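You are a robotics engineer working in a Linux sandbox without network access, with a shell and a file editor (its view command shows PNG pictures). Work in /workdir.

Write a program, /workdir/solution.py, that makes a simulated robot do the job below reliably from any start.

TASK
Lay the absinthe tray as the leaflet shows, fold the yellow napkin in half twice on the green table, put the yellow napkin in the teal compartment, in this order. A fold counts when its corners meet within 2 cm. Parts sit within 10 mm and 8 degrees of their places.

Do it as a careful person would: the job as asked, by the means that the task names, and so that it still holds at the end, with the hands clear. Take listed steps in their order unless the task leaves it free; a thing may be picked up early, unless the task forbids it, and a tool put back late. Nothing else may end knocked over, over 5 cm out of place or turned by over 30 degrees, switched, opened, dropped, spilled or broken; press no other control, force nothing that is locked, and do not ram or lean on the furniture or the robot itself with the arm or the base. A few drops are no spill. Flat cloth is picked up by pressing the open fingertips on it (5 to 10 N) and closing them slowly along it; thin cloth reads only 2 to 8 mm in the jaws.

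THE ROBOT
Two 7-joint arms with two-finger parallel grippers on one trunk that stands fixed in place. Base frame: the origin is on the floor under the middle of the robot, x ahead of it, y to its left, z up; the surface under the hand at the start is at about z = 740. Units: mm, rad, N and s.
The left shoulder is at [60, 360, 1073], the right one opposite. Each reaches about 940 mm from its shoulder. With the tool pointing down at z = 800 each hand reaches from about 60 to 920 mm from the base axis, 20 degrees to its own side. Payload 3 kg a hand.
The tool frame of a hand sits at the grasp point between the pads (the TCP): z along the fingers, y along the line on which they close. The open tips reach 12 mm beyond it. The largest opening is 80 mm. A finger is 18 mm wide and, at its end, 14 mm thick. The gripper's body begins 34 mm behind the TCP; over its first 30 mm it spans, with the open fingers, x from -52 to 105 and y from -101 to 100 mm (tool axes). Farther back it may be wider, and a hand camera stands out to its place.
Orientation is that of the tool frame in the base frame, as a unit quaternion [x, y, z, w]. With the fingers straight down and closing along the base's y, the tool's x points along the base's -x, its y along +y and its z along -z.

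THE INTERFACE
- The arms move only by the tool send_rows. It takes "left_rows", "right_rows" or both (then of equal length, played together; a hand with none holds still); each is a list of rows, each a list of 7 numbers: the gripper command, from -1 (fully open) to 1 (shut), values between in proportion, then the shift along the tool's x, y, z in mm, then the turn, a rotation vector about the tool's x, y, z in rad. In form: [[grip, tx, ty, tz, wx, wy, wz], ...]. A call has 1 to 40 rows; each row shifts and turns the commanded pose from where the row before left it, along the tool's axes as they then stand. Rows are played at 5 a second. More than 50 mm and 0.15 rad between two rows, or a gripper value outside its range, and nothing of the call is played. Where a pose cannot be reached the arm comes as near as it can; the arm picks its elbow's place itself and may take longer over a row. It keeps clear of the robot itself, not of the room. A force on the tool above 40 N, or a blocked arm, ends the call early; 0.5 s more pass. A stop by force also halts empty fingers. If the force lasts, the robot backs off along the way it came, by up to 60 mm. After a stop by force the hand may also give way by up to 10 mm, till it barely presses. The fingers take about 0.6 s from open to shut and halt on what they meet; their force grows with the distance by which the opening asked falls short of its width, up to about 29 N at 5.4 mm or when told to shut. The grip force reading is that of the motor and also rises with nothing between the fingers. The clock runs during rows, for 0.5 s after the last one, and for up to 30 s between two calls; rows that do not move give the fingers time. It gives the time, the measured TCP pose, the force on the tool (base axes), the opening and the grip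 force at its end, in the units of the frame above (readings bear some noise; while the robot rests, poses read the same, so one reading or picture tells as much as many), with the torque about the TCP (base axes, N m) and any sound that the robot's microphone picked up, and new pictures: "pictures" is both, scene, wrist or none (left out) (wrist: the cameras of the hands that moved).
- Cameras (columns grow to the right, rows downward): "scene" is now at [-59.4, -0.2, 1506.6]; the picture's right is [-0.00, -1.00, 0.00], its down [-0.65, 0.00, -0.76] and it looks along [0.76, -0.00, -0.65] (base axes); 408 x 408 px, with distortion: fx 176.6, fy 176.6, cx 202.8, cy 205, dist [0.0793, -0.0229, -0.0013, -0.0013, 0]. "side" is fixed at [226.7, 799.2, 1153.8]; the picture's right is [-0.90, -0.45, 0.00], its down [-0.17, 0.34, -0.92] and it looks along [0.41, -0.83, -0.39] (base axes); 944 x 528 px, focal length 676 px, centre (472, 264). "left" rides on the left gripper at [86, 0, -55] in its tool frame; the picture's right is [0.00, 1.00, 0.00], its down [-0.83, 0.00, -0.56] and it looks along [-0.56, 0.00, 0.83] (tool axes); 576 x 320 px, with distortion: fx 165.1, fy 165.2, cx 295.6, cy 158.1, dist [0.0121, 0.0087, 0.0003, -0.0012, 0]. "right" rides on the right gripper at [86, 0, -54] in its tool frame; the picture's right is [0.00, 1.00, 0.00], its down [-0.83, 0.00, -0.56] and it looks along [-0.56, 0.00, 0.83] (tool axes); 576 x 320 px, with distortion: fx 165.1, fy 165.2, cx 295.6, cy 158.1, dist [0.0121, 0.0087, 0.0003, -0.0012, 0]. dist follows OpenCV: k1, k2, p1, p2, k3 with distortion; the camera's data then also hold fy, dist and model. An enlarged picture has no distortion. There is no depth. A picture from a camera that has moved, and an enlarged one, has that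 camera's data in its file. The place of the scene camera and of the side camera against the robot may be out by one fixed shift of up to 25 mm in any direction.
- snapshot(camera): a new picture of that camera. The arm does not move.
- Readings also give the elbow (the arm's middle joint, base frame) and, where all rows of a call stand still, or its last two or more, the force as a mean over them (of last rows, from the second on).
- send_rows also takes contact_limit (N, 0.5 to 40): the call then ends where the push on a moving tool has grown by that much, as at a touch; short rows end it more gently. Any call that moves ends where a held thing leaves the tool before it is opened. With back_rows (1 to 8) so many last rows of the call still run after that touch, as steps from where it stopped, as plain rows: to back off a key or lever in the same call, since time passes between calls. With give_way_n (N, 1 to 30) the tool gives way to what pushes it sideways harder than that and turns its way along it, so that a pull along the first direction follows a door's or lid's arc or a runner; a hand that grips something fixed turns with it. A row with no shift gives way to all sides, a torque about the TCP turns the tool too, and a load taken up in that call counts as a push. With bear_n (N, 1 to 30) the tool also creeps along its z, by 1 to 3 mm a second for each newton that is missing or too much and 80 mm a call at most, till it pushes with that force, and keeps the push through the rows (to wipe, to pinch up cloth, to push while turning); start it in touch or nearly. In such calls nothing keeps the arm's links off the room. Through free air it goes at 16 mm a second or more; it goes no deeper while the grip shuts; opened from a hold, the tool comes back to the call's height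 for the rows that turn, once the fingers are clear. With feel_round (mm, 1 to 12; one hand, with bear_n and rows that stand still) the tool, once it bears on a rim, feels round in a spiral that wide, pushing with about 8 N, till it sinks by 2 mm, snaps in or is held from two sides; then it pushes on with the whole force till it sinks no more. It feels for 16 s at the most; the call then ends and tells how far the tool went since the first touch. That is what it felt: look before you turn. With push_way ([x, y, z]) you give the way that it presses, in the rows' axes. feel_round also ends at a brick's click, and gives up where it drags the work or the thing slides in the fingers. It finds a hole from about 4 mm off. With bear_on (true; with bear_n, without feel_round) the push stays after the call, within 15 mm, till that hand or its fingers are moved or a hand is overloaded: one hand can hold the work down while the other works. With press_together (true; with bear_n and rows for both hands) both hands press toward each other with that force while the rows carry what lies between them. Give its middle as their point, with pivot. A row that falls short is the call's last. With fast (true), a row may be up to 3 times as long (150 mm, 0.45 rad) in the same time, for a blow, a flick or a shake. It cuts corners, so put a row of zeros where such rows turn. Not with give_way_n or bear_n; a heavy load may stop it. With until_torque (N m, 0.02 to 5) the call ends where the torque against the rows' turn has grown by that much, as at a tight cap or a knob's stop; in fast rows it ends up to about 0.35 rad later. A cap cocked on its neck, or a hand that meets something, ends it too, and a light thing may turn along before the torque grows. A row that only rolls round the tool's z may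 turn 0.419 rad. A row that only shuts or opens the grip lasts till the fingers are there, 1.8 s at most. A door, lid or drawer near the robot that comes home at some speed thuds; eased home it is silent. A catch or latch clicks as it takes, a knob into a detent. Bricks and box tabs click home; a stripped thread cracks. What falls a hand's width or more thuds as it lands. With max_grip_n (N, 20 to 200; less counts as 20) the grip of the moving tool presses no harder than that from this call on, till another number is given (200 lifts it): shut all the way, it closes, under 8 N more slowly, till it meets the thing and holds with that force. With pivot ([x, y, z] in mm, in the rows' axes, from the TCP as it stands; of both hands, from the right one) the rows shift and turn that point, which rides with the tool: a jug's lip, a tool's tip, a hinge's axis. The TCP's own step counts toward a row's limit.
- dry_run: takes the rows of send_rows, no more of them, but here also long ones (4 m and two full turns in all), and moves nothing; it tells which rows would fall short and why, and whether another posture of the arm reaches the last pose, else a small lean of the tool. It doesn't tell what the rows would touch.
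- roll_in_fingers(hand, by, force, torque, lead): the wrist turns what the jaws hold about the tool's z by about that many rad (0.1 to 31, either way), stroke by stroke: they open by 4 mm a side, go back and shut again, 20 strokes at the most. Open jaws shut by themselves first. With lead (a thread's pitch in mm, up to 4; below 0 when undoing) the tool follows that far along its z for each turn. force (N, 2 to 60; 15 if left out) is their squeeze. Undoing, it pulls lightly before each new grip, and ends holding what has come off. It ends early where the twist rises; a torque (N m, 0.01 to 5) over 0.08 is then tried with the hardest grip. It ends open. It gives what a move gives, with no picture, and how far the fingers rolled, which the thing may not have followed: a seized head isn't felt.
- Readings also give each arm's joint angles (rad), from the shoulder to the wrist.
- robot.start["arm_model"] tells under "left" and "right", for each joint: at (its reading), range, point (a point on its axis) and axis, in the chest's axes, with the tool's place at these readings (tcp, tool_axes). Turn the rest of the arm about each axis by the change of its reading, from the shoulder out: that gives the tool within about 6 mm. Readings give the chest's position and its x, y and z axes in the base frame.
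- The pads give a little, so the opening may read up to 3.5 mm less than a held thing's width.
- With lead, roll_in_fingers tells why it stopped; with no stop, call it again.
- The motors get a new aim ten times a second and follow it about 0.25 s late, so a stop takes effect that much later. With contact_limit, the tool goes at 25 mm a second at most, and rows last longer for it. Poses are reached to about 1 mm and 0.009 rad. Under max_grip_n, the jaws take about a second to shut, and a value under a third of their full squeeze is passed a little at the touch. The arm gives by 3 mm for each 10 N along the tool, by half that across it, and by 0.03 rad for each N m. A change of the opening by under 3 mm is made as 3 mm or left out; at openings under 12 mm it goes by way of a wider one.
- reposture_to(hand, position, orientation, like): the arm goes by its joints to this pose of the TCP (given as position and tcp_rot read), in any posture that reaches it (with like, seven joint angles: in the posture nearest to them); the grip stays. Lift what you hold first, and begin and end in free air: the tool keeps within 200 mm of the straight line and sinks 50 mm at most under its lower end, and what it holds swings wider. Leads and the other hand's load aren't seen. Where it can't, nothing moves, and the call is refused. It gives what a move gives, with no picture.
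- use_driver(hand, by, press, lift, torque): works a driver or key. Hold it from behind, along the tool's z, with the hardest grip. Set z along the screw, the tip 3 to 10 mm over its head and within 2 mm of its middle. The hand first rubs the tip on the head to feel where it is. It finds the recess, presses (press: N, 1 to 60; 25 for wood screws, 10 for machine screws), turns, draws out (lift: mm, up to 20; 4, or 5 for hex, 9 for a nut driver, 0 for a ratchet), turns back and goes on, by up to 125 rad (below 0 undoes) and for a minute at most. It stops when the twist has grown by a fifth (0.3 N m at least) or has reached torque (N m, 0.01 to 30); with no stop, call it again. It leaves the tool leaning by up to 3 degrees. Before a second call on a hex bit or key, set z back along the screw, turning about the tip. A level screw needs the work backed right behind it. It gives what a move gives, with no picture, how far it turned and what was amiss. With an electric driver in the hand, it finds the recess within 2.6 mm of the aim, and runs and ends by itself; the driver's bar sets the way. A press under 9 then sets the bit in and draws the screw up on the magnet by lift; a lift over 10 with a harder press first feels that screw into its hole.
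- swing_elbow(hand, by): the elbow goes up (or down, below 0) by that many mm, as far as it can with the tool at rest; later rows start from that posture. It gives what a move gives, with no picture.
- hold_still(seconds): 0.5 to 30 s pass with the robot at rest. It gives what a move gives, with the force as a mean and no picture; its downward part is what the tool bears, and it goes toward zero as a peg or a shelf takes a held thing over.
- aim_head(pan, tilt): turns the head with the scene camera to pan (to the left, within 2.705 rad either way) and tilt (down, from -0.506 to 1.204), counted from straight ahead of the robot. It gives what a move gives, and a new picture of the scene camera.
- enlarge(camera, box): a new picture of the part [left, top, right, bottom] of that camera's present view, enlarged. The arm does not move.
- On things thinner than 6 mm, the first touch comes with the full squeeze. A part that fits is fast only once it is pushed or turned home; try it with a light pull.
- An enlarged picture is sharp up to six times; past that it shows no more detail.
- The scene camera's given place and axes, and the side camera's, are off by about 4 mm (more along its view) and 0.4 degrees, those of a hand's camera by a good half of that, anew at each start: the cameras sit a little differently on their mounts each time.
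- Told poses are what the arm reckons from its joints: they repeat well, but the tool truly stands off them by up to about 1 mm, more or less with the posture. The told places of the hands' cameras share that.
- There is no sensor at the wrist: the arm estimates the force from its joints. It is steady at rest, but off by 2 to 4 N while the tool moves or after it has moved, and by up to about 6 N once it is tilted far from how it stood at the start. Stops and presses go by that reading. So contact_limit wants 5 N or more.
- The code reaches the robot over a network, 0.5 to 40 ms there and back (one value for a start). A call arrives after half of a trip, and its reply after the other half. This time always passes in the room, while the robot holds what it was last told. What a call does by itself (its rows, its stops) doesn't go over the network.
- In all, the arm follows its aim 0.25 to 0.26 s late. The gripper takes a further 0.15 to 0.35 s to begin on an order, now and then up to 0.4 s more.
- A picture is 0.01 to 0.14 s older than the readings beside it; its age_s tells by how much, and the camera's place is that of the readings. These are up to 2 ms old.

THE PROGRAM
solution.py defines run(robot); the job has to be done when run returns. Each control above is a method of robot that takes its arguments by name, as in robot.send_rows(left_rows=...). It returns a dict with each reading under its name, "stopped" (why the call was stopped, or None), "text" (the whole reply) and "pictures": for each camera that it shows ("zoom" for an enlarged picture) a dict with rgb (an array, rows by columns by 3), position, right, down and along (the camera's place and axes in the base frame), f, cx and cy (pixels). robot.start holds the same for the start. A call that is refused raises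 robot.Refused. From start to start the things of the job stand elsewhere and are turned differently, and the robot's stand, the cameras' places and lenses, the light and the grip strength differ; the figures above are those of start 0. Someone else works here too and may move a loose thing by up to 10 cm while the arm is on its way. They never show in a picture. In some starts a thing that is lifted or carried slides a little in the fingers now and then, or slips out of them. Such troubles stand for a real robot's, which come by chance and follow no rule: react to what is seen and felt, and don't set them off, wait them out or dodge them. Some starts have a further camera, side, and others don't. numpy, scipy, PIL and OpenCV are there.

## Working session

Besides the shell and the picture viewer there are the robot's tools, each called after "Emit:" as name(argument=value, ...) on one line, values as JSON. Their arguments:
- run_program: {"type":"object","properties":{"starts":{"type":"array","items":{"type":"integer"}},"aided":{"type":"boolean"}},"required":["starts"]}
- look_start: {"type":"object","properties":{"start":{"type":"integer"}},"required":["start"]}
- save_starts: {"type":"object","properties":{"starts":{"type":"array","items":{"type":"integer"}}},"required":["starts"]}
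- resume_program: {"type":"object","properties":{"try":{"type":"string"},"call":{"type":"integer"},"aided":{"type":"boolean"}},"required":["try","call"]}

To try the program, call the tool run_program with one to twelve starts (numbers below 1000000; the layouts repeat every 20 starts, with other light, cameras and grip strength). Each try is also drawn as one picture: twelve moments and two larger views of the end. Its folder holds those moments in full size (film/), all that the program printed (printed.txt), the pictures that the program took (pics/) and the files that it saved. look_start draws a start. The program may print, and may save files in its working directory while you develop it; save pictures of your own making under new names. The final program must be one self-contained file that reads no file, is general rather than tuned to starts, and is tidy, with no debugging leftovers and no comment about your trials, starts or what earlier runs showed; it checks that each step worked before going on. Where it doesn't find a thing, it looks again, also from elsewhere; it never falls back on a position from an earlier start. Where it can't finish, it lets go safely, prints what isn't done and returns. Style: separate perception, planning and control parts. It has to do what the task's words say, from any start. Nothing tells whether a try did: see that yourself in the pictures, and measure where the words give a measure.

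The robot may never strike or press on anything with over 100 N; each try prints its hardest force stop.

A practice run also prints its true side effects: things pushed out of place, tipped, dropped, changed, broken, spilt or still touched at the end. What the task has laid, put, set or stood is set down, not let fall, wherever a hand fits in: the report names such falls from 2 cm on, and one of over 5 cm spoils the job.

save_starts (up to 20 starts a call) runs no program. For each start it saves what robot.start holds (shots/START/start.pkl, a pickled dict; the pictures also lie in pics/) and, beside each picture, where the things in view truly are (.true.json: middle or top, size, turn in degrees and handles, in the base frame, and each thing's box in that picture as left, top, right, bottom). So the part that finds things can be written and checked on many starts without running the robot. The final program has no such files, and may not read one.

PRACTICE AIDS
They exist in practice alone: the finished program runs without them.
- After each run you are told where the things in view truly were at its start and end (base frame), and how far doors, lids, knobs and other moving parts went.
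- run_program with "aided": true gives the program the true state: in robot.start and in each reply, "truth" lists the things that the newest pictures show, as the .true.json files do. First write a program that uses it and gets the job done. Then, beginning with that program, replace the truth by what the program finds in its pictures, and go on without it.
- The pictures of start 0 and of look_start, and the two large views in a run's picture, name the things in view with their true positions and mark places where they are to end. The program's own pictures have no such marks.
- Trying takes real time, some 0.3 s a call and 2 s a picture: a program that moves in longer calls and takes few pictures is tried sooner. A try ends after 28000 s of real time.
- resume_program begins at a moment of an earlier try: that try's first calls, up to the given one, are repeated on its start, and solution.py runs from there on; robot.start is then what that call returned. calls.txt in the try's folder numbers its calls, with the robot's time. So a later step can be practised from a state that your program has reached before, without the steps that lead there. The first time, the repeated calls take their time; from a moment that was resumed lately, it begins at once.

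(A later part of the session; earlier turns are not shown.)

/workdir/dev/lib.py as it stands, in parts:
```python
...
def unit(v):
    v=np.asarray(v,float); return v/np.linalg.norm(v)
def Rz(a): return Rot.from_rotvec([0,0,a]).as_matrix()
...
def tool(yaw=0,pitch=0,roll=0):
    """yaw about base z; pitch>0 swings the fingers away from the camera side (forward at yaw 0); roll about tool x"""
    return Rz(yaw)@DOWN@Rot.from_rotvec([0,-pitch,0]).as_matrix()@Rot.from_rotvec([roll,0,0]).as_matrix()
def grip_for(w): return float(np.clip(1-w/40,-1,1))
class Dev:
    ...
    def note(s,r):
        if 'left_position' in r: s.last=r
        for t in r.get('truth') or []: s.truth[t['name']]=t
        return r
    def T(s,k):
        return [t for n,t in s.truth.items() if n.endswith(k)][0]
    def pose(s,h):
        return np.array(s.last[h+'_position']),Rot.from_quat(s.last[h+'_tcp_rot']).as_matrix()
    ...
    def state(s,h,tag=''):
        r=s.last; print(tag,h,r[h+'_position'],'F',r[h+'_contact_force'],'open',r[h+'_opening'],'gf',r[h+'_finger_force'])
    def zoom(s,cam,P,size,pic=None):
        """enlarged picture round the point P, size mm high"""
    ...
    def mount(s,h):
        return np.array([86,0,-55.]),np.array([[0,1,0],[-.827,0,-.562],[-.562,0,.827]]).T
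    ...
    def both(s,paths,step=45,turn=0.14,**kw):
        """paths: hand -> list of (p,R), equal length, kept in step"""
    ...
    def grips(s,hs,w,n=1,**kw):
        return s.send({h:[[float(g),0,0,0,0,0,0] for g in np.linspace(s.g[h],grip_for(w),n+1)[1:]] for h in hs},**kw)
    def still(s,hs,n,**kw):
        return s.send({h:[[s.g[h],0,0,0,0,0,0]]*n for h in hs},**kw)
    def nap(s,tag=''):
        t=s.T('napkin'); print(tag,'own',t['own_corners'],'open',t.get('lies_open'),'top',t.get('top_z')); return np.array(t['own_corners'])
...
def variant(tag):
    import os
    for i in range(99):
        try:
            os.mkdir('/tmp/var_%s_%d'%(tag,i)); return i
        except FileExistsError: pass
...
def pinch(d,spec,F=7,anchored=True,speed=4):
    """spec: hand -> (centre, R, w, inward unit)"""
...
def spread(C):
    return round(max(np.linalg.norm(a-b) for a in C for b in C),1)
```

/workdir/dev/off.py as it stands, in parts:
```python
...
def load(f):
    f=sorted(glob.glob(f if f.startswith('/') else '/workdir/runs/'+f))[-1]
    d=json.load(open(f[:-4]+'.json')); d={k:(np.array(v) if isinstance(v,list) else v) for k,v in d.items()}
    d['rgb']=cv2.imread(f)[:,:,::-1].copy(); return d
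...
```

View /tmp/m.png

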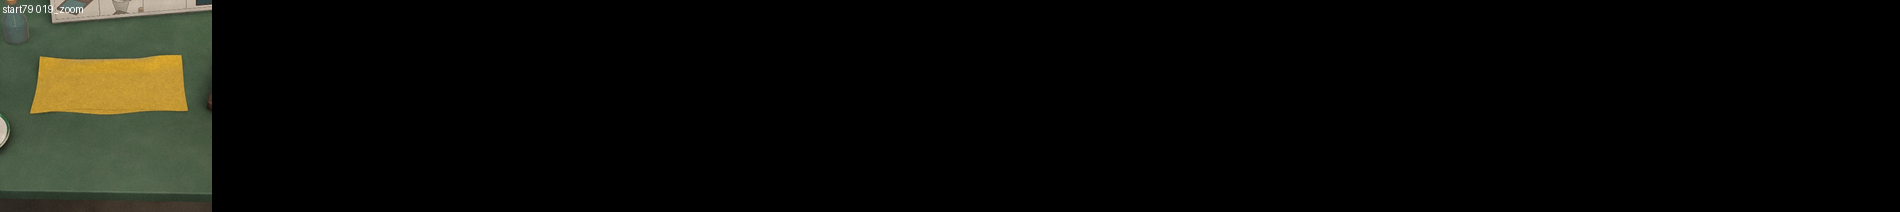

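```bash
cd /workdir; ls; ls dev runs; cat dev/lib.py; cat dev/run.sh; cat dev/e8.py; cat dev/mont.py; cat dev/off.py
```

```text
dev
pics
runs
shots
solution.py
start0
dev:
e1.py
e2.py
e3.py
e4.py
e5.py
e6.py
e7.py
e8.py
lib.py
mont.py
off.py
run.sh

runs:
002_start0
003_start0
004_start4
005_start2
006_start17
006_start19
007_start39
007_start59
007_start79
008_start119
008_start19
008_start39
008_start59
008_start79
008_start99
009_start19
009_start59
009_start79
009_start99
010_start19
010_start59
010_start79
010_start99
011_start79
import numpy as np, pickle, math, time
from scipy.spatial.transform import Rotation as Rot
def unit(v):
    v=np.asarray(v,float); return v/np.linalg.norm(v)
def Rz(a): return Rot.from_rotvec([0,0,a]).as_matrix()
DOWN=np.diag([-1.,1,-1])
def tool(yaw=0,pitch=0,roll=0):
    """yaw about base z; pitch>0 swings the fingers away from the camera side (forward at yaw 0); roll about tool x"""
    return Rz(yaw)@DOWN@Rot.from_rotvec([0,-pitch,0]).as_matrix()@Rot.from_rotvec([roll,0,0]).as_matrix()
def grip_for(w): return float(np.clip(1-w/40,-1,1))
class Dev:
    def __init__(s,robot):
        s.r=robot; s.last=robot.start; s.truth={}; s.note(robot.start)
        s.g={h:(grip_for(s.last[h+'_opening']) if s.last[h+'_finger_force']<5 else 1) for h in('left','right')}
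        s.n=0
    def note(s,r):
        if 'left_position' in r: s.last=r
        for t in r.get('truth') or []: s.truth[t['name']]=t
        return r
    def T(s,k):
        return [t for n,t in s.truth.items() if n.endswith(k)][0]
    def pose(s,h):
        return np.array(s.last[h+'_position']),Rot.from_quat(s.last[h+'_tcp_rot']).as_matrix()
    def rows(s,p,R,path,g,step=45,turn=0.14,n=None):
        out=[]
        for q,Q in path:
            Q=R if Q is None else Q
            q=np.asarray(q,float)
            w=Rot.from_matrix(R.T@Q).as_rotvec()
            k=n or max(1,math.ceil(np.linalg.norm(q-p)/step),math.ceil(np.linalg.norm(w)/turn))
            d=(q-p)/k; S=Rot.from_rotvec(w/k).as_matrix()
            for i in range(k):
                out.append([g,*map(float,R.T@d),*map(float,w/k)]); R=R@S
            p=q
        return out
    def send(s,rows,**kw):
        n=max(len(v) for v in rows.values())
        for h in rows:
            rows[h]=rows[h]+[[rows[h][-1][0],0,0,0,0,0,0]]*(n-len(rows[h])); s.g[h]=rows[h][-1][0]
        for i in range(0,n,40):
            r=s.note(s.r.send_rows(**{h+'_rows':v[i:i+40] for h,v in rows.items()},**kw))
            if r['stopped']:
                print('STOP',r['stopped']); break
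        return r
    def go(s,h,p,R=None,step=45,turn=0.14,**kw):
        return s.path(h,[(p,R)],step,turn,**kw)
    def path(s,h,path,step=45,turn=0.14,**kw):
        return s.send({h:s.rows(*s.pose(h),path,s.g[h],step,turn)},**kw)
    def grip(s,h,w,n=1,**kw):
        g0=s.g[h]; g1=grip_for(w)
        return s.send({h:[[float(g),0,0,0,0,0,0] for g in np.linspace(g0,g1,n+1)[1:]]},**kw)
    def state(s,h,tag=''):
        r=s.last; print(tag,h,r[h+'_position'],'F',r[h+'_contact_force'],'open',r[h+'_opening'],'gf',r[h+'_finger_force'])
    def zoom(s,cam,P,size,pic=None):
        """enlarged picture round the point P, size mm high"""
        if cam in('left','right'):
            p,R=s.pose(cam); c=s.mount(cam); pos=p+R@c[0]; ax=R@c[1]; pic=s.r.start['pictures'][cam]
        else:
            pic=pic or s.r.start['pictures'][cam]; pos=pic['position']; ax=np.array([pic['right'],pic['down'],pic['along']]).T
        q=ax.T@(np.asarray(P)-pos); H,W=pic['rgb'].shape[:2]
        u,v=pic['cx']+pic['f']*q[0]/q[2],pic['cy']+pic['f']*q[1]/q[2]
        hh=min(H/2,max(size/2*pic['f']/q[2],H/12)); hw=hh*W/H
        u=np.clip(u,hw,W-hw); v=np.clip(v,hh,H-hh)
        r=s.note(s.r.enlarge(camera=cam,box=[float(u-hw),float(v-hh),float(u+hw),float(v+hh)]))
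        return r['pictures']['zoom']
    def mount(s,h):
        return np.array([86,0,-55.]),np.array([[0,1,0],[-.827,0,-.562],[-.562,0,.827]]).T
    def aim(s,h,cam_pos,target,yaw=0,**kw):
        """put the hand camera at cam_pos looking at target"""
        a=unit(np.asarray(target,float)-cam_pos); right=Rz(yaw)@[0,1,0]; right=unit(right-a*(a@right)); down=np.cross(a,right)
        R=np.array([right,down,a]).T@s.mount(h)[1].T
        R=Rot.from_matrix(R).as_matrix()
        return s.go(h,np.asarray(cam_pos)-R@s.mount(h)[0],R,**kw)
    def both(s,paths,step=45,turn=0.14,**kw):
        """paths: hand -> list of (p,R), equal length, kept in step"""
        cur={h:s.pose(h) for h in paths}; rows={h:[] for h in paths}
        for i in range(len(next(iter(paths.values())))):
            n=max(len(s.rows(*cur[h],[paths[h][i]],s.g[h],step,turn)) for h in paths)
            for h in paths:
                rows[h]+=s.rows(*cur[h],[paths[h][i]],s.g[h],n=n)
                cur[h]=(np.asarray(paths[h][i][0],float),cur[h][1] if paths[h][i][1] is None else paths[h][i][1])
        return s.send(rows,**kw)
    def grips(s,hs,w,n=1,**kw):
        return s.send({h:[[float(g),0,0,0,0,0,0] for g in np.linspace(s.g[h],grip_for(w),n+1)[1:]] for h in hs},**kw)
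    def still(s,hs,n,**kw):
        return s.send({h:[[s.g[h],0,0,0,0,0,0]]*n for h in hs},**kw)
    def nap(s,tag=''):
        t=s.T('napkin'); print(tag,'own',t['own_corners'],'open',t.get('lies_open'),'top',t.get('top_z')); return np.array(t['own_corners'])
up=np.array([0,0,1.])
def variant(tag):
    import os
    for i in range(99):
        try:
            os.mkdir('/tmp/var_%s_%d'%(tag,i)); return i
        except FileExistsError: pass
def clear_carafe(d,to=(800,560)):
    c=np.array(d.T('carafe')['centre']); c[2]=832; h='left'
    d.g[h]=grip_for(60); d.path(h,[(c+up*150-[60,0,0],tool()),(c+up*50,None),(c,None)])
    d.grip(h,0); d.state(h,'carafe'); q=np.array([*to,832.])
    d.path(h,[(c+up*160,None),(q+up*160,None),(q+up*20,None)]); d.go(h,q,step=5); d.grip(h,60); d.path(h,[(q+up*150,None),([600,300,1000],None)])
def pinch(d,spec,F=7,anchored=True,speed=4):
    """spec: hand -> (centre, R, w, inward unit)"""
    H=tuple(spec)
    for h in H: d.g[h]=grip_for(spec[h][2])
    d.both({h:[(s[0]+up*70,s[1]),(s[0]+up*16,s[1])] for h,s in spec.items()})
    d.still(H,6,bear_n=F)
    rows={}
    n=int(max(s[2] for s in spec.values())/speed)
    for h,(c,R,w,inw) in spec.items():
        sh=R.T@inw*(w/2/n if anchored else 0)
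        rows[h]=[[float(g),*map(float,sh),0,0,0] for g in np.linspace(d.g[h],1,n+1)[1:]]+[[1,0,0,0,0,0,0]]*2
    d.send(rows,bear_n=F)
    for h in H: d.state(h,'shut')
def fold1(d,lay=-1,w=60,b=20,F=7):
    H=('left','right')
    NL,NR,FR,FL=C=np.array(d.T('napkin')['own_corners']); M=C.mean(0)
    ex=unit((FL-NL)+(FR-NR)); ey=np.cross(up,ex); yaw=math.atan2(ex[1],ex[0])
    spec={'left':((NL+FL)/2-ey*b,tool(yaw-math.pi/2),w,ex),'right':((NR+FR)/2+ey*b,tool(yaw+math.pi/2),w,ex)}
    d.both({h:[(s[0]+up*200,s[1])] for h,s in spec.items()})
    pinch(d,spec,F,anchored=False)
    P={h:d.pose(h)[0] for h in H}
    top=147
    d.both({h:[(P[h]+up*top-ex*lay*80,None),(P[h]+up*(top-50)-ex*lay*10,None),(P[h]+up*6+ex*lay*110,None)] for h in H},step=15)
    d.grips(H,30,2)
    d.both({h:[(P[h]+up*60+ex*lay*110,None),(P[h]+up*250+ey*(150 if h=='left' else -150),tool(0))] for h in H},step=40)
    return ex,ey
def spread(C):
    return round(max(np.linalg.norm(a-b) for a in C for b in C),1)
#!/bin/bash
cat /workdir/dev/lib.py "$@" > /workdir/solution.py
def run(robot):
    d=Dev(robot); h='right'; H=(h,); R=tool(0)
    d.go(h,[560,0,900],R)
    for w,off,F in [(60,18,7),(72,18,10),(60,30,14)]:
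        d.zoom('scene',[650,0,740],380); C=d.nap('-- %s'%((w,off,F),)); NL,NR,FR,FL=C
        ey=unit(NL+FL-NR-FR); ex=np.cross(ey,up); R=tool(math.atan2(ex[1],ex[0]))
        c=C.mean(0)+ex*(off+8); c[2]=741
        d.g[h]=grip_for(w)
        d.path(h,[(c+up*70,R),(c+up*17,R)]); d.still(H,6,bear_n=F)
        d.zoom(h,c,55)
        d.grips(H,w/2,8,bear_n=F); d.zoom(h,c,55)
        d.grips(H,0,8,bear_n=F); d.g[h]=1; d.still(H,2); d.zoom(h,c,55); d.state(h,'shut'); d.nap()
        d.go(h,c+up*60,step=12); d.zoom(h,c+up*40,60); d.state(h,'lift'); d.nap()
        d.go(h,c+up*15,step=12); d.still(H,4,bear_n=6); d.grips(H,w,10,bear_n=6); d.go(h,c+up*150,step=25)
#!/usr/bin/env python3
"""mont.py runglob cols width names...  -> /tmp/m.png"""
import sys,glob,os
from PIL import Image,ImageDraw
run=sys.argv[1]; cols=int(sys.argv[2]); w=int(sys.argv[3])
out=os.environ.get('OUT','/tmp/m.png')
if os.path.exists(out): os.remove(out)
rows=[]
for d in sorted(sum([glob.glob(f'/workdir/runs/{r}*') for r in run.split(',')],[])):
    fs=[]
    for n in sys.argv[4:] or ['*_zoom']:
        fs+=sorted(glob.glob(f'{d}/pics/{n}*.png')) or sorted(glob.glob(f'{d}/{n}*.png')) or sorted(glob.glob(f'{d}/{n}*.jpg'))
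    sl=os.environ.get('SL')
    if sl: fs=[fs[int(i)] for i in sl.split(',') if -len(fs)<=int(i)<len(fs)]
    if os.environ.get('PACK') and rows: fs=rows.pop()+fs
    rows+=[fs[i:i+cols] for i in range(0,len(fs),cols)]
h=int(w*float(os.environ.get('ASP',0.56)))
W=Image.new('RGB',(w*cols,h*len(rows)))
for y,r in enumerate(rows):
    for x,f in enumerate(r):
        i=Image.open(f).convert('RGB'); k=min(w/i.width,h/i.height); i=i.resize((int(i.width*k),int(i.height*k)),Image.LANCZOS)
        ImageDraw.Draw(i).text((3,3),f.split('runs/')[1].split('/')[0][4:]+' '+os.path.basename(f)[:-4],fill=(255,255,255))
        W.paste(i,(x*w,y*h))
W.save(out); print(W.size)
import numpy as np, json, cv2, glob
def load(f):
    f=sorted(glob.glob(f if f.startswith('/') else '/workdir/runs/'+f))[-1]
    d=json.load(open(f[:-4]+'.json')); d={k:(np.array(v) if isinstance(v,list) else v) for k,v in d.items()}
    d['rgb']=cv2.imread(f)[:,:,::-1].copy(); return d
def proj(c,P):
    q=(np.asarray(P,float)-c['position'])@np.array([c['right'],c['down'],c['along']]).T
    x,y=q[...,0]/q[...,2],q[...,1]/q[...,2]
    if 'dist' in c:
        k1,k2,p1,p2,k3=c['dist']; r=x*x+y*y; s=1+k1*r+k2*r*r
        x,y=x*s+2*p1*x*y+p2*(r+2*x*x),y*s+p1*(r+2*y*y)+2*p2*x*y
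    return np.stack([c['cx']+c['f']*x,c['cy']+c.get('fy',c['f'])*y],-1)
def plane(c,o,ex,ey,w,h,res,grid=10):
    u,v=np.meshgrid((np.arange(int(w/res))+.5)*res-w/2,(np.arange(int(h/res))+.5)*res-h/2)
    P=np.asarray(o,float)+u[...,None]*np.asarray(ex,float)+v[...,None]*np.asarray(ey,float)
    m=(proj(c,P)-.5).astype('f4'); im=cv2.remap(c['rgb'],m[...,0],m[...,1],cv2.INTER_CUBIC)
    if grid:
        ov=im.copy()
        for a in np.arange(-(w//2//grid)*grid,w/2,grid):
            x=int((a+w/2)/res); cv2.line(ov,(x,0),(x,im.shape[0]),(0,255,255) if a else (255,0,0),1); cv2.putText(im,str(int(a)),(x+1,10),0,.35,(255,255,0))
        for a in np.arange(-(h//2//grid)*grid,h/2,grid):
            y=int((a+h/2)/res); cv2.line(ov,(0,y),(im.shape[1],y),(0,255,255) if a else (255,0,0),1); cv2.putText(im,str(int(a)),(0,y-1),0,.35,(255,255,0))
        im=cv2.addWeighted(im,.75,ov,.25,0)
    return im
def save(im,f='/tmp/m.png'): cv2.imwrite(f,im[:,:,::-1])
def stack(ims,ax=1):
    n=max(i.shape[1-ax] for i in ims)
    return np.concatenate([np.pad(i,((0,n-i.shape[0]),(0,0),(0,0)) if ax==1 else ((0,0),(0,n-i.shape[1]),(0,0))) for i in ims],ax)
```

```bash
cd /workdir; python - <<'E'
import re
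s=open('dev/lib.py').read()
s=s.replace("""        s.r=robot; s.last=robot.start; s.truth={}; s.note(robot.start)
""","""        s.r=robot; s.last=robot.start; s.truth={}; s.pics=dict(robot.start.get('pictures') or {}); s.note(robot.start)
        if 'left_position' not in robot.start: s.note(robot.hold_still(seconds=0.5))
""")
s=s.replace("""        if cam in('left','right'):
            p,R=s.pose(cam); c=s.mount(cam); pos=p+R@c[0]; ax=R@c[1]; pic=s.r.start['pictures'][cam]
        else:
            pic=pic or s.r.start['pictures'][cam]; pos""","""        if cam not in s.pics: s.pics[cam]=s.note(s.r.snapshot(camera=cam))['pictures'][cam]
        if cam in('left','right'):
            p,R=s.pose(cam); c=s.mount(cam); pos=p+R@c[0]; ax=R@c[1]; pic=s.pics[cam]
        else:
            pic=pic or s.pics[cam]; pos""")
open('dev/lib.py','w').write(s)
E
dev/run.sh dev/e8.py; cat runs/009_start79/calls.txt | cut -c1-150 | head -20
```

```text
1 3.1 s send_rows
2 4.9 s send_rows
3 6.6 s send_rows
4 15.5 s send_rows
5 15.5 s enlarge
6 19.4 s send_rows
7 19.4 s enlarge
8 21.5 s send_rows
9 21.5 s enlarge
10 24.6 s send_rows
11 31.5 s send_rows
12 35.2 s send_rows
13 35.2 s enlarge
14 35.3 s enlarge
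```

Emit:
resume_program(try="009_start79", call=14, aided=true)

```text
start 79: the program ran to its end; ended at 95 s after 48 calls; force stops 0; side effects: none; picture: runs/012_start79/film.png
truly, at the start (base frame, mm): walnut serving tray middle [637.0, -381.0, 751.0], turned -22.0 degrees; corked water carafe middle [810.0, 212.0, 794.0], turned 175.0 degrees; green-rimmed saucer middle [526.0, 243.0, 749.0], turned -25.0 degrees; absinthe glass middle [634.0, 485.0, 803.0], turned 75.0 degrees; slotted spoon middle [543.0, 376.0, 760.0], turned 177.0 degrees; sugar cube middle [776.0, 412.0, 748.0], turned 60.0 degrees; yellow napkin middle [616.0, 4.0, 740.0], its own corners [[453.0, 154.0, 741.0], [466.0, -148.0, 741.0], [770.0, -141.0, 741.0], [756.0, 162.0, 741.0]], 100% lying open; green table top [770.0, 0.0, 740.0], turned -90.0 degrees; teal compartment top [612.0, -442.0, 746.0], turned -22.0 degrees; spoon rest middle [562.0, 375.0, 749.0], turned -93.0 degrees
truly, at the end (base frame, mm): walnut serving tray middle [637.0, -381.0, 751.0], turned -22.0 degrees; corked water carafe middle [810.0, 212.0, 794.0], turned 175.0 degrees; green-rimmed saucer middle [526.0, 243.0, 749.0], turned -25.0 degrees; absinthe glass middle [634.0, 485.0, 803.0], turned 75.0 degrees; slotted spoon middle [543.0, 376.0, 760.0], turned 177.0 degrees; sugar cube middle [776.0, 412.0, 748.0], turned 60.0 degrees; yellow napkin middle [638.0, 10.0, 744.0], its own corners [[520.0, 106.0, 741.0], [596.0, -140.0, 741.0], [571.0, -115.0, 741.0], [558.0, 148.0, 741.0]], 50% lying open; green table top [770.0, 0.0, 740.0], turned -90.0 degrees; teal compartment top [612.0, -442.0, 746.0], turned -22.0 degrees; spoon rest middle [562.0, 375.0, 749.0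], turned -93.0 degrees; leaflet middle [983.0, -56.0, 873.0], turned -81.0 degrees
-- (60, 18, 7) own [[585.0, 158.0, 741.0], [597.0, -145.0, 742.0], [599.0, -147.0, 741.0], [593.0, 154.0, 741.0]] open 0.53 top 755.0
shut right [620.5, 7.4, 754.4] F [-0.1, -0.8, 6.2] open 2.2 gf 17.6
 own [[567.0, 131.0, 741.0], [580.0, -111.0, 741.0], [592.0, -133.0, 741.0], [589.0, 149.0, 741.0]] open 0.5 top 759.0
lift right [618.8, 5.5, 797.3] F [-2.3, 0.0, 0.5] open 2.2 gf 18.2
 own [[554.0, 109.0, 741.0], [571.0, -98.0, 741.0], [594.0, -138.0, 741.0], [589.0, 150.0, 741.0]] open 0.51 top 802.0
-- (72, 18, 10) own [[563.0, 145.0, 742.0], [595.0, -146.0, 742.0], [598.0, -152.0, 741.0], [578.0, 150.0, 741.0]] open 0.53 top 759.0
shut right [611.4, 2.7, 754.7] F [-0.6, -1.4, 11.0] open 11.3 gf 21.9
 own [[550.0, 107.0, 741.0], [575.0, -106.0, 742.0], [577.0, -113.0, 741.0], [567.0, 122.0, 741.0]] open 0.45 top 776.0
lift right [608.3, 0.2, 795.3] F [-0.4, 1.0, -1.9] open 3.4 gf 2.9
 own [[537.0, 79.0, 741.0], [566.0, -87.0, 741.0], [569.0, -105.0, 741.0], [556.0, 102.0, 741.0]] open 0.42 top 811.0
-- (60, 30, 14) own [[550.0, 135.0, 741.0], [587.0, -136.0, 742.0], [591.0, -150.0, 741.0], [568.0, 148.0, 741.0]] open 0.53 top 759.0
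shut right [614.7, 4.6, 754.0] F [-0.1, -1.6, 13.5] open 13.7 gf 17.9
 own [[538.0, 102.0, 741.0], [577.0, -105.0, 741.0], [578.0, -120.0, 741.0], [553.0, 120.0, 741.0]] open 0.46 top 771.0
lift right [610.1, 2.0, 793.9] F [-1.6, -0.1, -1.1] open 13.4 gf 17.6
 own [[518.0, 79.0, 741.0], [577.0, -112.0, 742.0], [578.0, -127.0, 741.0], [552.0, 125.0, 741.0]] open 0.47 top 807.0
```

```bash
cd /workdir; dev/mont.py 012_start79 5 380
```

```text
(1900, 848)
```

View /tmp/m.png

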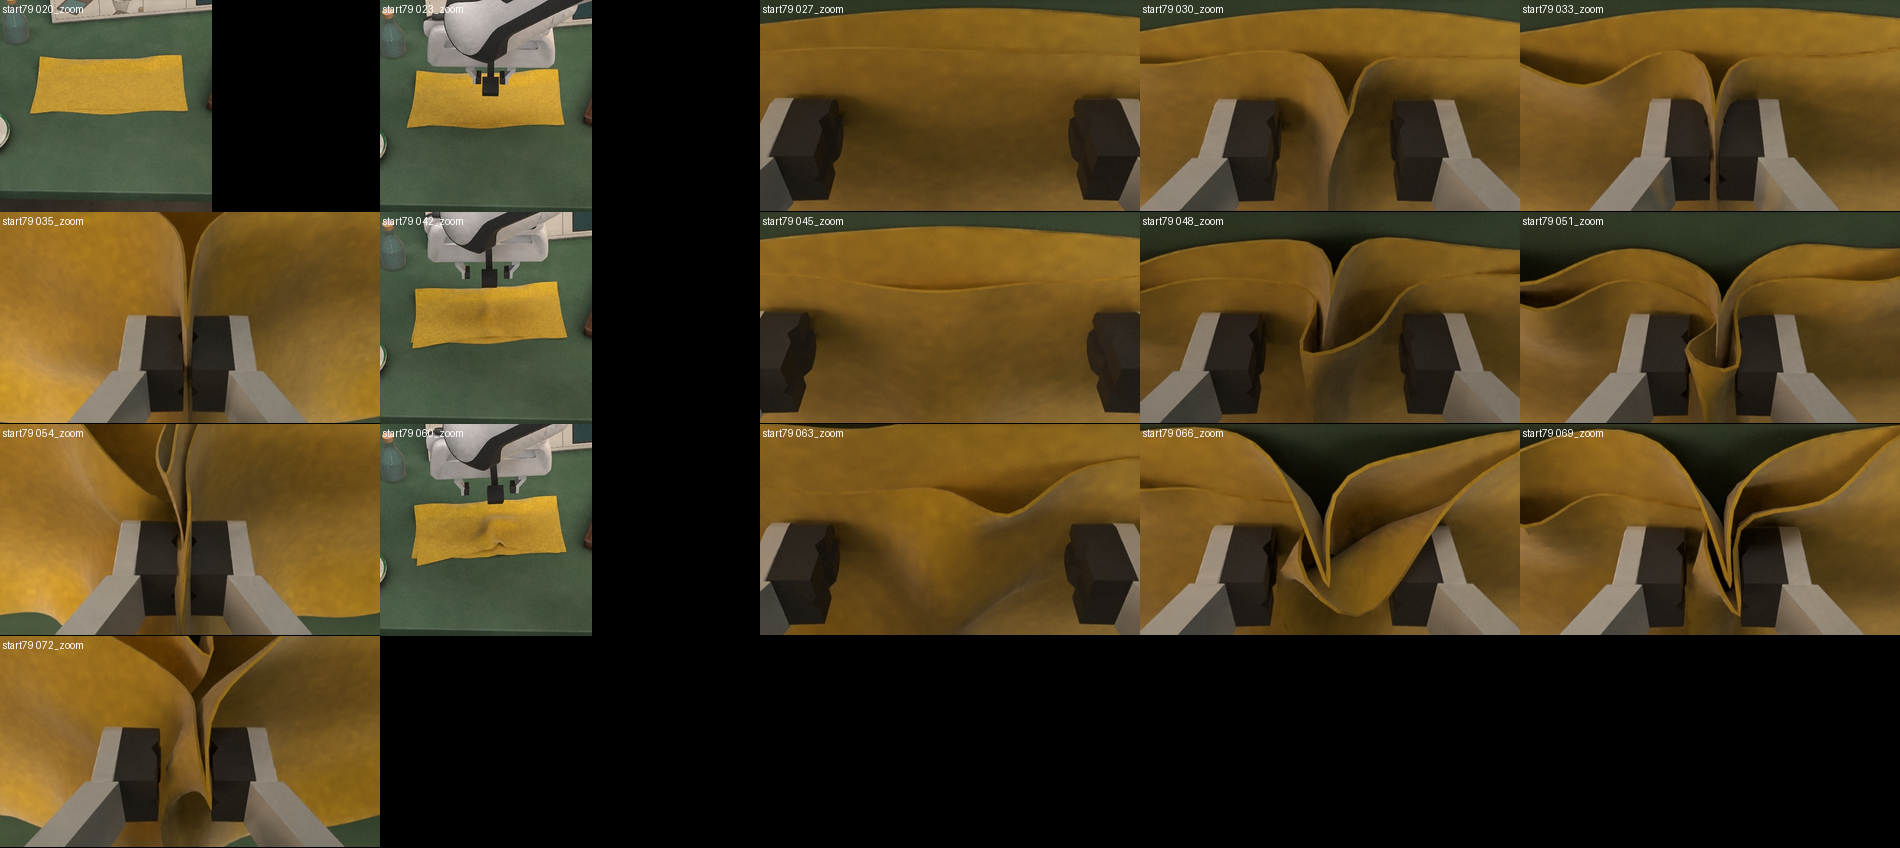

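```bash
cd /workdir; cat >> dev/lib.py <<'E'
import cv2
def yellow(pic):
    a=cv2.GaussianBlur(pic['rgb'],(0,0),1).astype('f4'); r,g,b=a[...,0],a[...,1],a[...,2]
    return ((r>g*1.05)&(g>b*1.7)&(g>r*0.55)&(r>40)).astype('u1')
def backp(pic,uv,z):
    uv=np.asarray(uv,float); x=(uv[...,0]+.5-pic['cx'])/pic['f']; y=(uv[...,1]+.5-pic['cy'])/pic['f']
    v=x[...,None]*np.array(pic['right'])+y[...,None]*np.array(pic['down'])+np.array(pic['along'])
    return np.array(pic['position'])+v*((z-pic['position'][2])/v[...,2])[...,None]
def outline(pic,z=742):
    cs,_=cv2.findContours(yellow(pic),cv2.RETR_EXTERNAL,cv2.CHAIN_APPROX_NONE)
    return backp(pic,max(cs,key=cv2.contourArea)[:,0],z)
E
cat > dev/e9.py <<'E'
def fold2(d,near=8,far=18,F=10,w=60,pn=15,pf=5,lay=-1,look=True):
    H=('left','right')
    C=d.nap('f1'); NL,NR,FR,FL=C
    ey=unit(NL+FL-NR-FR); ey[2]=0; ex=np.cross(ey,up); yaw=math.atan2(ex[1],ex[0]); M=C.mean(0); M[2]=741
    d.g['left']=d.g['right']=grip_for(w)
    d.both({'right':[(M+up*130,tool(yaw))],'left':[(M+ey*300+ex*60+up*250,tool(yaw-math.pi/2))]})
    O=outline(d.zoom('right',M+ex*70,260))-M; s=O[abs(O@ey)<35]@ex
    a,b=np.median(s[s<70]),np.median(s[s>70]); print('edges',a,b)
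    Rn=tool(yaw,math.radians(pn)); Rf=tool(yaw-math.pi,math.radians(pf))
    cn=M+ex*(a+near); cf=M+ex*(min(b,a+152)-far)
    d.both({'right':[(cn+up*80-ex*60,Rn)]*2,'left':[(cf+up*150+ey*200,tool(yaw-math.pi*0.9)),(cf+up*80,Rf)]})
    d.both({'right':[(cn+up*17,Rn)],'left':[(cf+up*17,Rf)]},step=25)
    d.still(H,6,bear_n=F); d.state('left'); d.state('right')
    if look: d.zoom('right',cn,55)
    n=int(w/4); d.grips(H,0,n,bear_n=F); d.still(H,2); d.state('left','shut'); d.state('right','shut')
    if look: d.zoom('right',cn,55); d.zoom('left',cf,55)
    P={h:d.pose(h)[0] for h in H}; top=147; u=ey*lay
    d.both({h:[(P[h]+up*top-u*80,None)] for h in H},step=15); d.state('left','up'); d.state('right','up')
    if look: d.zoom('right',P['right']+up*80-u*80,200); d.zoom('left',P['left']+up*80-u*80,200)
    d.both({h:[(P[h]+up*(top-50)-u*10,None),(P[h]+up*8+u*110,None)] for h in H},step=15)
    d.grips(H,30,2)
    d.both({'right':[(P['right']+up*60+u*110,None),(P['right']+up*200+u*200-ex*50,None)],'left':[(P['left']+up*60+u*110,None),(P['left']+up*250-u*200,tool(yaw-math.pi*0.7))]},step=40)
    d.zoom('scene',M+ex*70+u*35,260); C=d.nap('f2'); print('SPREAD',spread(C))
def run(robot):
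    d=Dev(robot); d.zoom('scene',[650,0,740],380)
    fold2(d,**[dict(near=8,F=8),dict(near=22,F=14),dict(near=8,F=14)][variant('e9')])
E
rm -rf /tmp/var_e9*; dev/run.sh dev/e9.py
```

```text
(no output)
```

Emit:
resume_program(try="009_start79", call=14, aided=true)

```text
start 79: the program ran to its end; ended at 57 s after 21 calls; force stops 0; side effects: none; picture: runs/013_start79/film.png
truly, at the start (base frame, mm): walnut serving tray middle [637.0, -381.0, 751.0], turned -22.0 degrees; corked water carafe middle [810.0, 212.0, 794.0], turned 175.0 degrees; green-rimmed saucer middle [526.0, 243.0, 749.0], turned -25.0 degrees; absinthe glass middle [634.0, 485.0, 803.0], turned 75.0 degrees; slotted spoon middle [543.0, 376.0, 760.0], turned 177.0 degrees; sugar cube middle [776.0, 412.0, 748.0], turned 60.0 degrees; yellow napkin middle [616.0, 4.0, 740.0], its own corners [[453.0, 154.0, 741.0], [466.0, -148.0, 741.0], [770.0, -141.0, 741.0], [756.0, 162.0, 741.0]], 100% lying open; green table top [770.0, 0.0, 740.0], turned -90.0 degrees; teal compartment top [612.0, -442.0, 746.0], turned -22.0 degrees; spoon rest middle [562.0, 375.0, 749.0], turned -93.0 degrees
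truly, at the end (base frame, mm): walnut serving tray middle [637.0, -381.0, 751.0], turned -22.0 degrees; corked water carafe middle [810.0, 212.0, 794.0], turned 175.0 degrees; green-rimmed saucer middle [526.0, 243.0, 749.0], turned -25.0 degrees; absinthe glass middle [634.0, 485.0, 803.0], turned 75.0 degrees; slotted spoon middle [543.0, 376.0, 760.0], turned 177.0 degrees; sugar cube middle [776.0, 412.0, 748.0], turned 60.0 degrees; yellow napkin middle [687.0, 23.0, 751.0], its own corners [[605.0, 133.0, 742.0], [633.0, -85.0, 741.0], [640.0, -101.0, 741.0], [612.0, 135.0, 741.0]], 38% lying open; green table top [770.0, 0.0, 740.0], turned -90.0 degrees; teal compartment top [612.0, -442.0, 746.0], turned -22.0 degrees; leaflet middle [983.0, -56.0, 873.0], turned -81.0 degrees; spoon rest middle [562.0, 375.0, 749.0], turned -93.0 degrees
f1 own [[585.0, 158.0, 741.0], [597.0, -145.0, 742.0], [599.0, -147.0, 741.0], [593.0, 154.0, 741.0]] open 0.53 top 755.0
edges -6.100118902741559 150.58630404888336
STOP stopped in row 4 (left hand): the arm was blocked (arm near the other arm); the commanded pose is now the measured one
 left [719.3, 8.6, 766.8] F [0.0, 2.7, -1.4] open 59.8 gf 0.1
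 right [568.8, 3.7, 777.4] F [-1.2, -1.0, -0.1] open 60.5 gf 0.1
STOP stopped in row 11 (left hand): the held thing left the tool; the commanded pose is now the measured one
shut left [721.2, 9.8, 755.1] F [1.6, 2.6, -1.3] open 1.9 gf 24.3
shut right [574.7, 5.4, 754.1] F [-1.3, -1.4, -0.7] open 0.0 gf 17.3
STOP stopped in row 5 (left hand): the arm was blocked (forearm on the other arm); the commanded pose is now the measured one
up left [720.7, 33.0, 798.0] F [1.7, 2.4, 0.1] open 1.9 gf 24.2
up right [573.4, 29.8, 797.8] F [-2.1, 0.8, 1.0] open 0.0 gf 17.7
STOP stopped in row 3 (left hand): the arm was blocked (arm near the other arm); the commanded pose is now the measured one
STOP stopped in row 2 (left hand): the arm was blocked (arm near the other arm); the commanded pose is now the measured one
f2 own [[605.0, 133.0, 742.0], [633.0, -85.0, 741.0], [640.0, -101.0, 741.0], [612.0, 135.0, 741.0]] open 0.38 top 803.0
SPREAD 237.7
```

View /workdir/runs/013_start79/film.png

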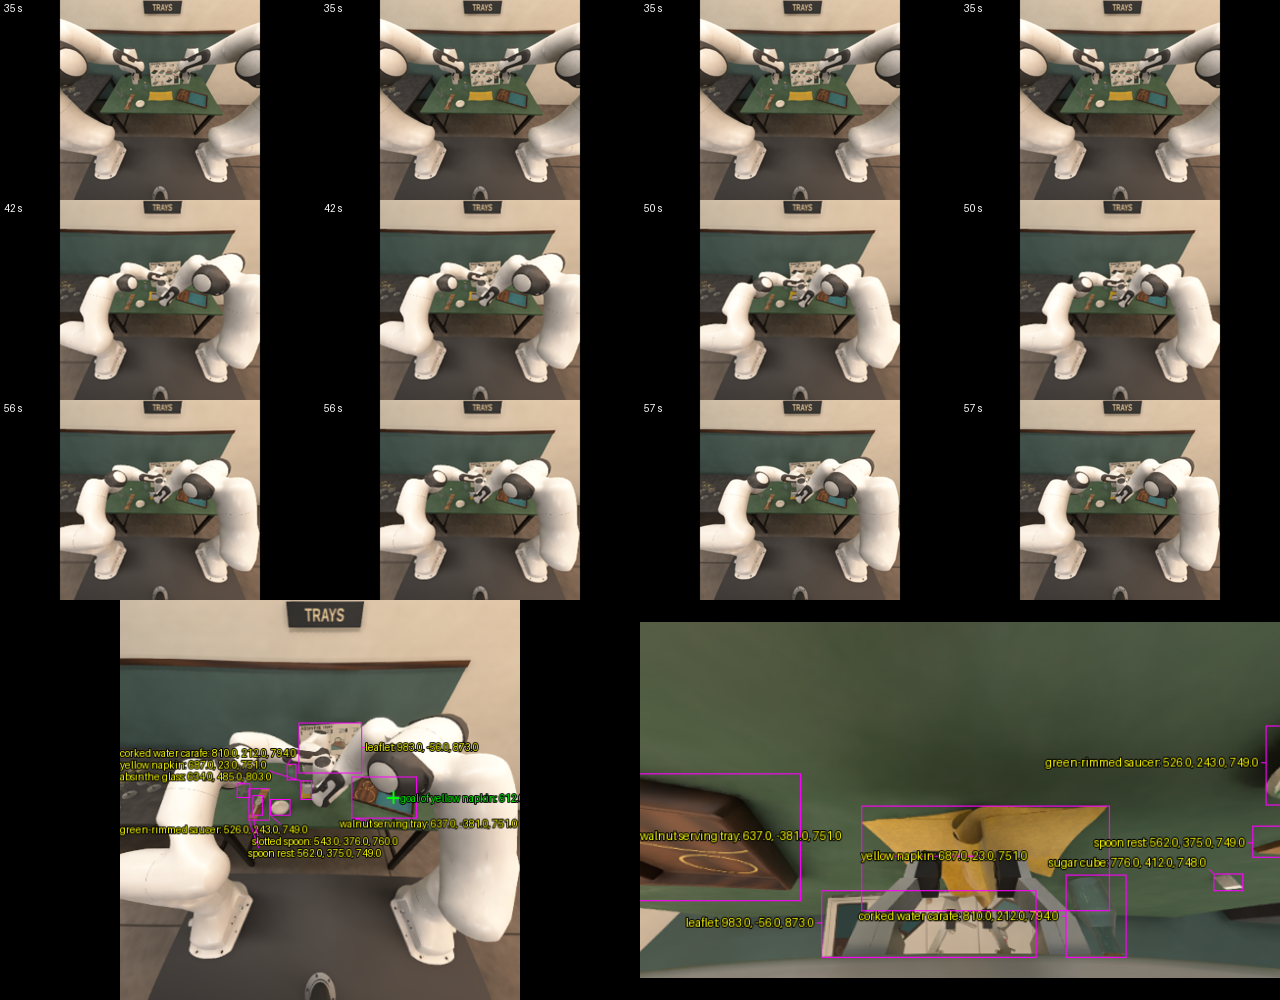

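```bash
cd /workdir; python - <<'E'
import pickle,numpy as np
s=pickle.load(open('shots/0/start.pkl','rb'))
import pprint; pprint.pprint(s['arm_model']['left'],width=200); print(s['left_joint angles'])
E
ls runs/013_start79 runs/013_start79/film
```

```text
{'at': [0.30124, 0.12601, 0.07645, 1.90398, -0.01065, 1.11247, 0.38101],
 'axis': [[0.0, 0.0, -1.0], [0.2966, 0.955, 0.0], [-0.1201, 0.0373, -0.9921], [0.3681, 0.9297, -0.0096], [-0.832, 0.334, 0.443], [0.3725, 0.928, 0.0], [0.0006, -0.0002, 1.0]],
 'point': [[60.0, 360.0, 0.0], [60.0, 360.0, 0.0], [97.9, 348.2, 313.5], [174.0, 318.0, 303.2], [527.7, 176.9, 207.0], [527.7, 176.9, 207.0], [609.3, 144.2, 100.0]],
 'range': [[-2.86234, 2.86234], [-1.72788, 1.72788], [-2.86234, 2.86234], [0.10472, 3.03687], [-2.86234, 2.86234], [-0.57596, 3.12414], [-3.64774, 2.07694]],
 'slides': [False, False, False, False, False, False, False],
 'tcp': [609.3, 144.2, 0.0],
 'tool_axes': [[-1.0, 0.0008, 0.0006], [0.0008, 1.0, 0.0002], [-0.0006, 0.0002, -1.0]]}
[0.302, 0.126, 0.077, 1.904, -0.01, 1.112, 0.38]
runs/013_start79:
calls.txt
film
film.png
pics
printed.txt
solution.py

runs/013_start79/film:
00_35s.png
01_35s.png
02_35s.png
03_35s.png
04_42s.png
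05_42s.png
06_50s.png
07_50s.png
08_56s.png
09_56s.png
10_57s.png
11_57s.png
```

```bash
cd /workdir; cat >> dev/lib.py <<'E'
def V(a): return np.array([math.cos(a),math.sin(a),0])
def pair_move(d,H,frames,**kw):
    """frames: list of (centre, turn from the present), both hands ride as one body"""
    P={h:d.pose(h) for h in H}; c0=sum(P[h][0] for h in H)/len(H)
    return d.both({h:[(np.asarray(c)+Rz(a)@(P[h][0]-c0),Rz(a)@P[h][1]) for c,a in frames] for h in H},**kw)
def fold1r(d,S,th,w=60,b=20,F=7,hang=178,drag=40,sgn=1):
    """lay the strip with its middle at S, crease toward the robot, turned by th"""
    H=('left','right')
    NL,NR,FR,FL=C=np.array(d.T('napkin')['own_corners']); M=C.mean(0)
    ex=unit((FL-NL)+(FR-NR)); ey=np.cross(up,ex); yaw=math.atan2(ex[1],ex[0])
    spec={'left':((NL+FL)/2-ey*b,tool(yaw-math.pi/2),w,ex),'right':((NR+FR)/2+ey*b,tool(yaw+math.pi/2),w,ex)}
    d.both({h:[(s[0]+up*200,s[1])] for h,s in spec.items()})
    pinch(d,spec,F,anchored=False)
    c=sum(d.pose(h)[0] for h in H)/2; l=-V(th); a=th-yaw
    E=np.array([*S[:2],c[2]])+l*55
    A=E-l*(140+drag)
    pair_move(d,H,[(c+up*hang,0)],step=20)
    pair_move(d,H,[((c+A)/2+up*hang,a/2),(A+up*hang,a)],step=20,turn=0.08)
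    d.still(H,3)
    pair_move(d,H,[(A+up*140,0),(E-l*120+up*97,0),(E+up*6,0)],step=15)
    d.grips(H,30,2)
    pair_move(d,H,[(E+up*60,0),(E+up*200,0)],step=40)
E
cat > dev/e10.py <<'E'
def run(robot):
    d=Dev(robot); d.zoom('scene',[650,0,740],380)
    v=variant('e10'); th=math.radians([-45,45,-45,45][v]); drag=[40,40,70,70][v]; print('var',v)
    front=d.T('table')['top'][0]-350
    fold1r(d,[front+175,0],th,drag=drag)
    d.both({'left':[([500,330,1000],tool(0))],'right':[([500,-330,1000],tool(0))]})
    d.zoom('scene',[front+175,0,740],380); d.nap('f1')
E
rm -rf /tmp/var_e10*; dev/run.sh dev/e10.py
```

```text
(no output)
```

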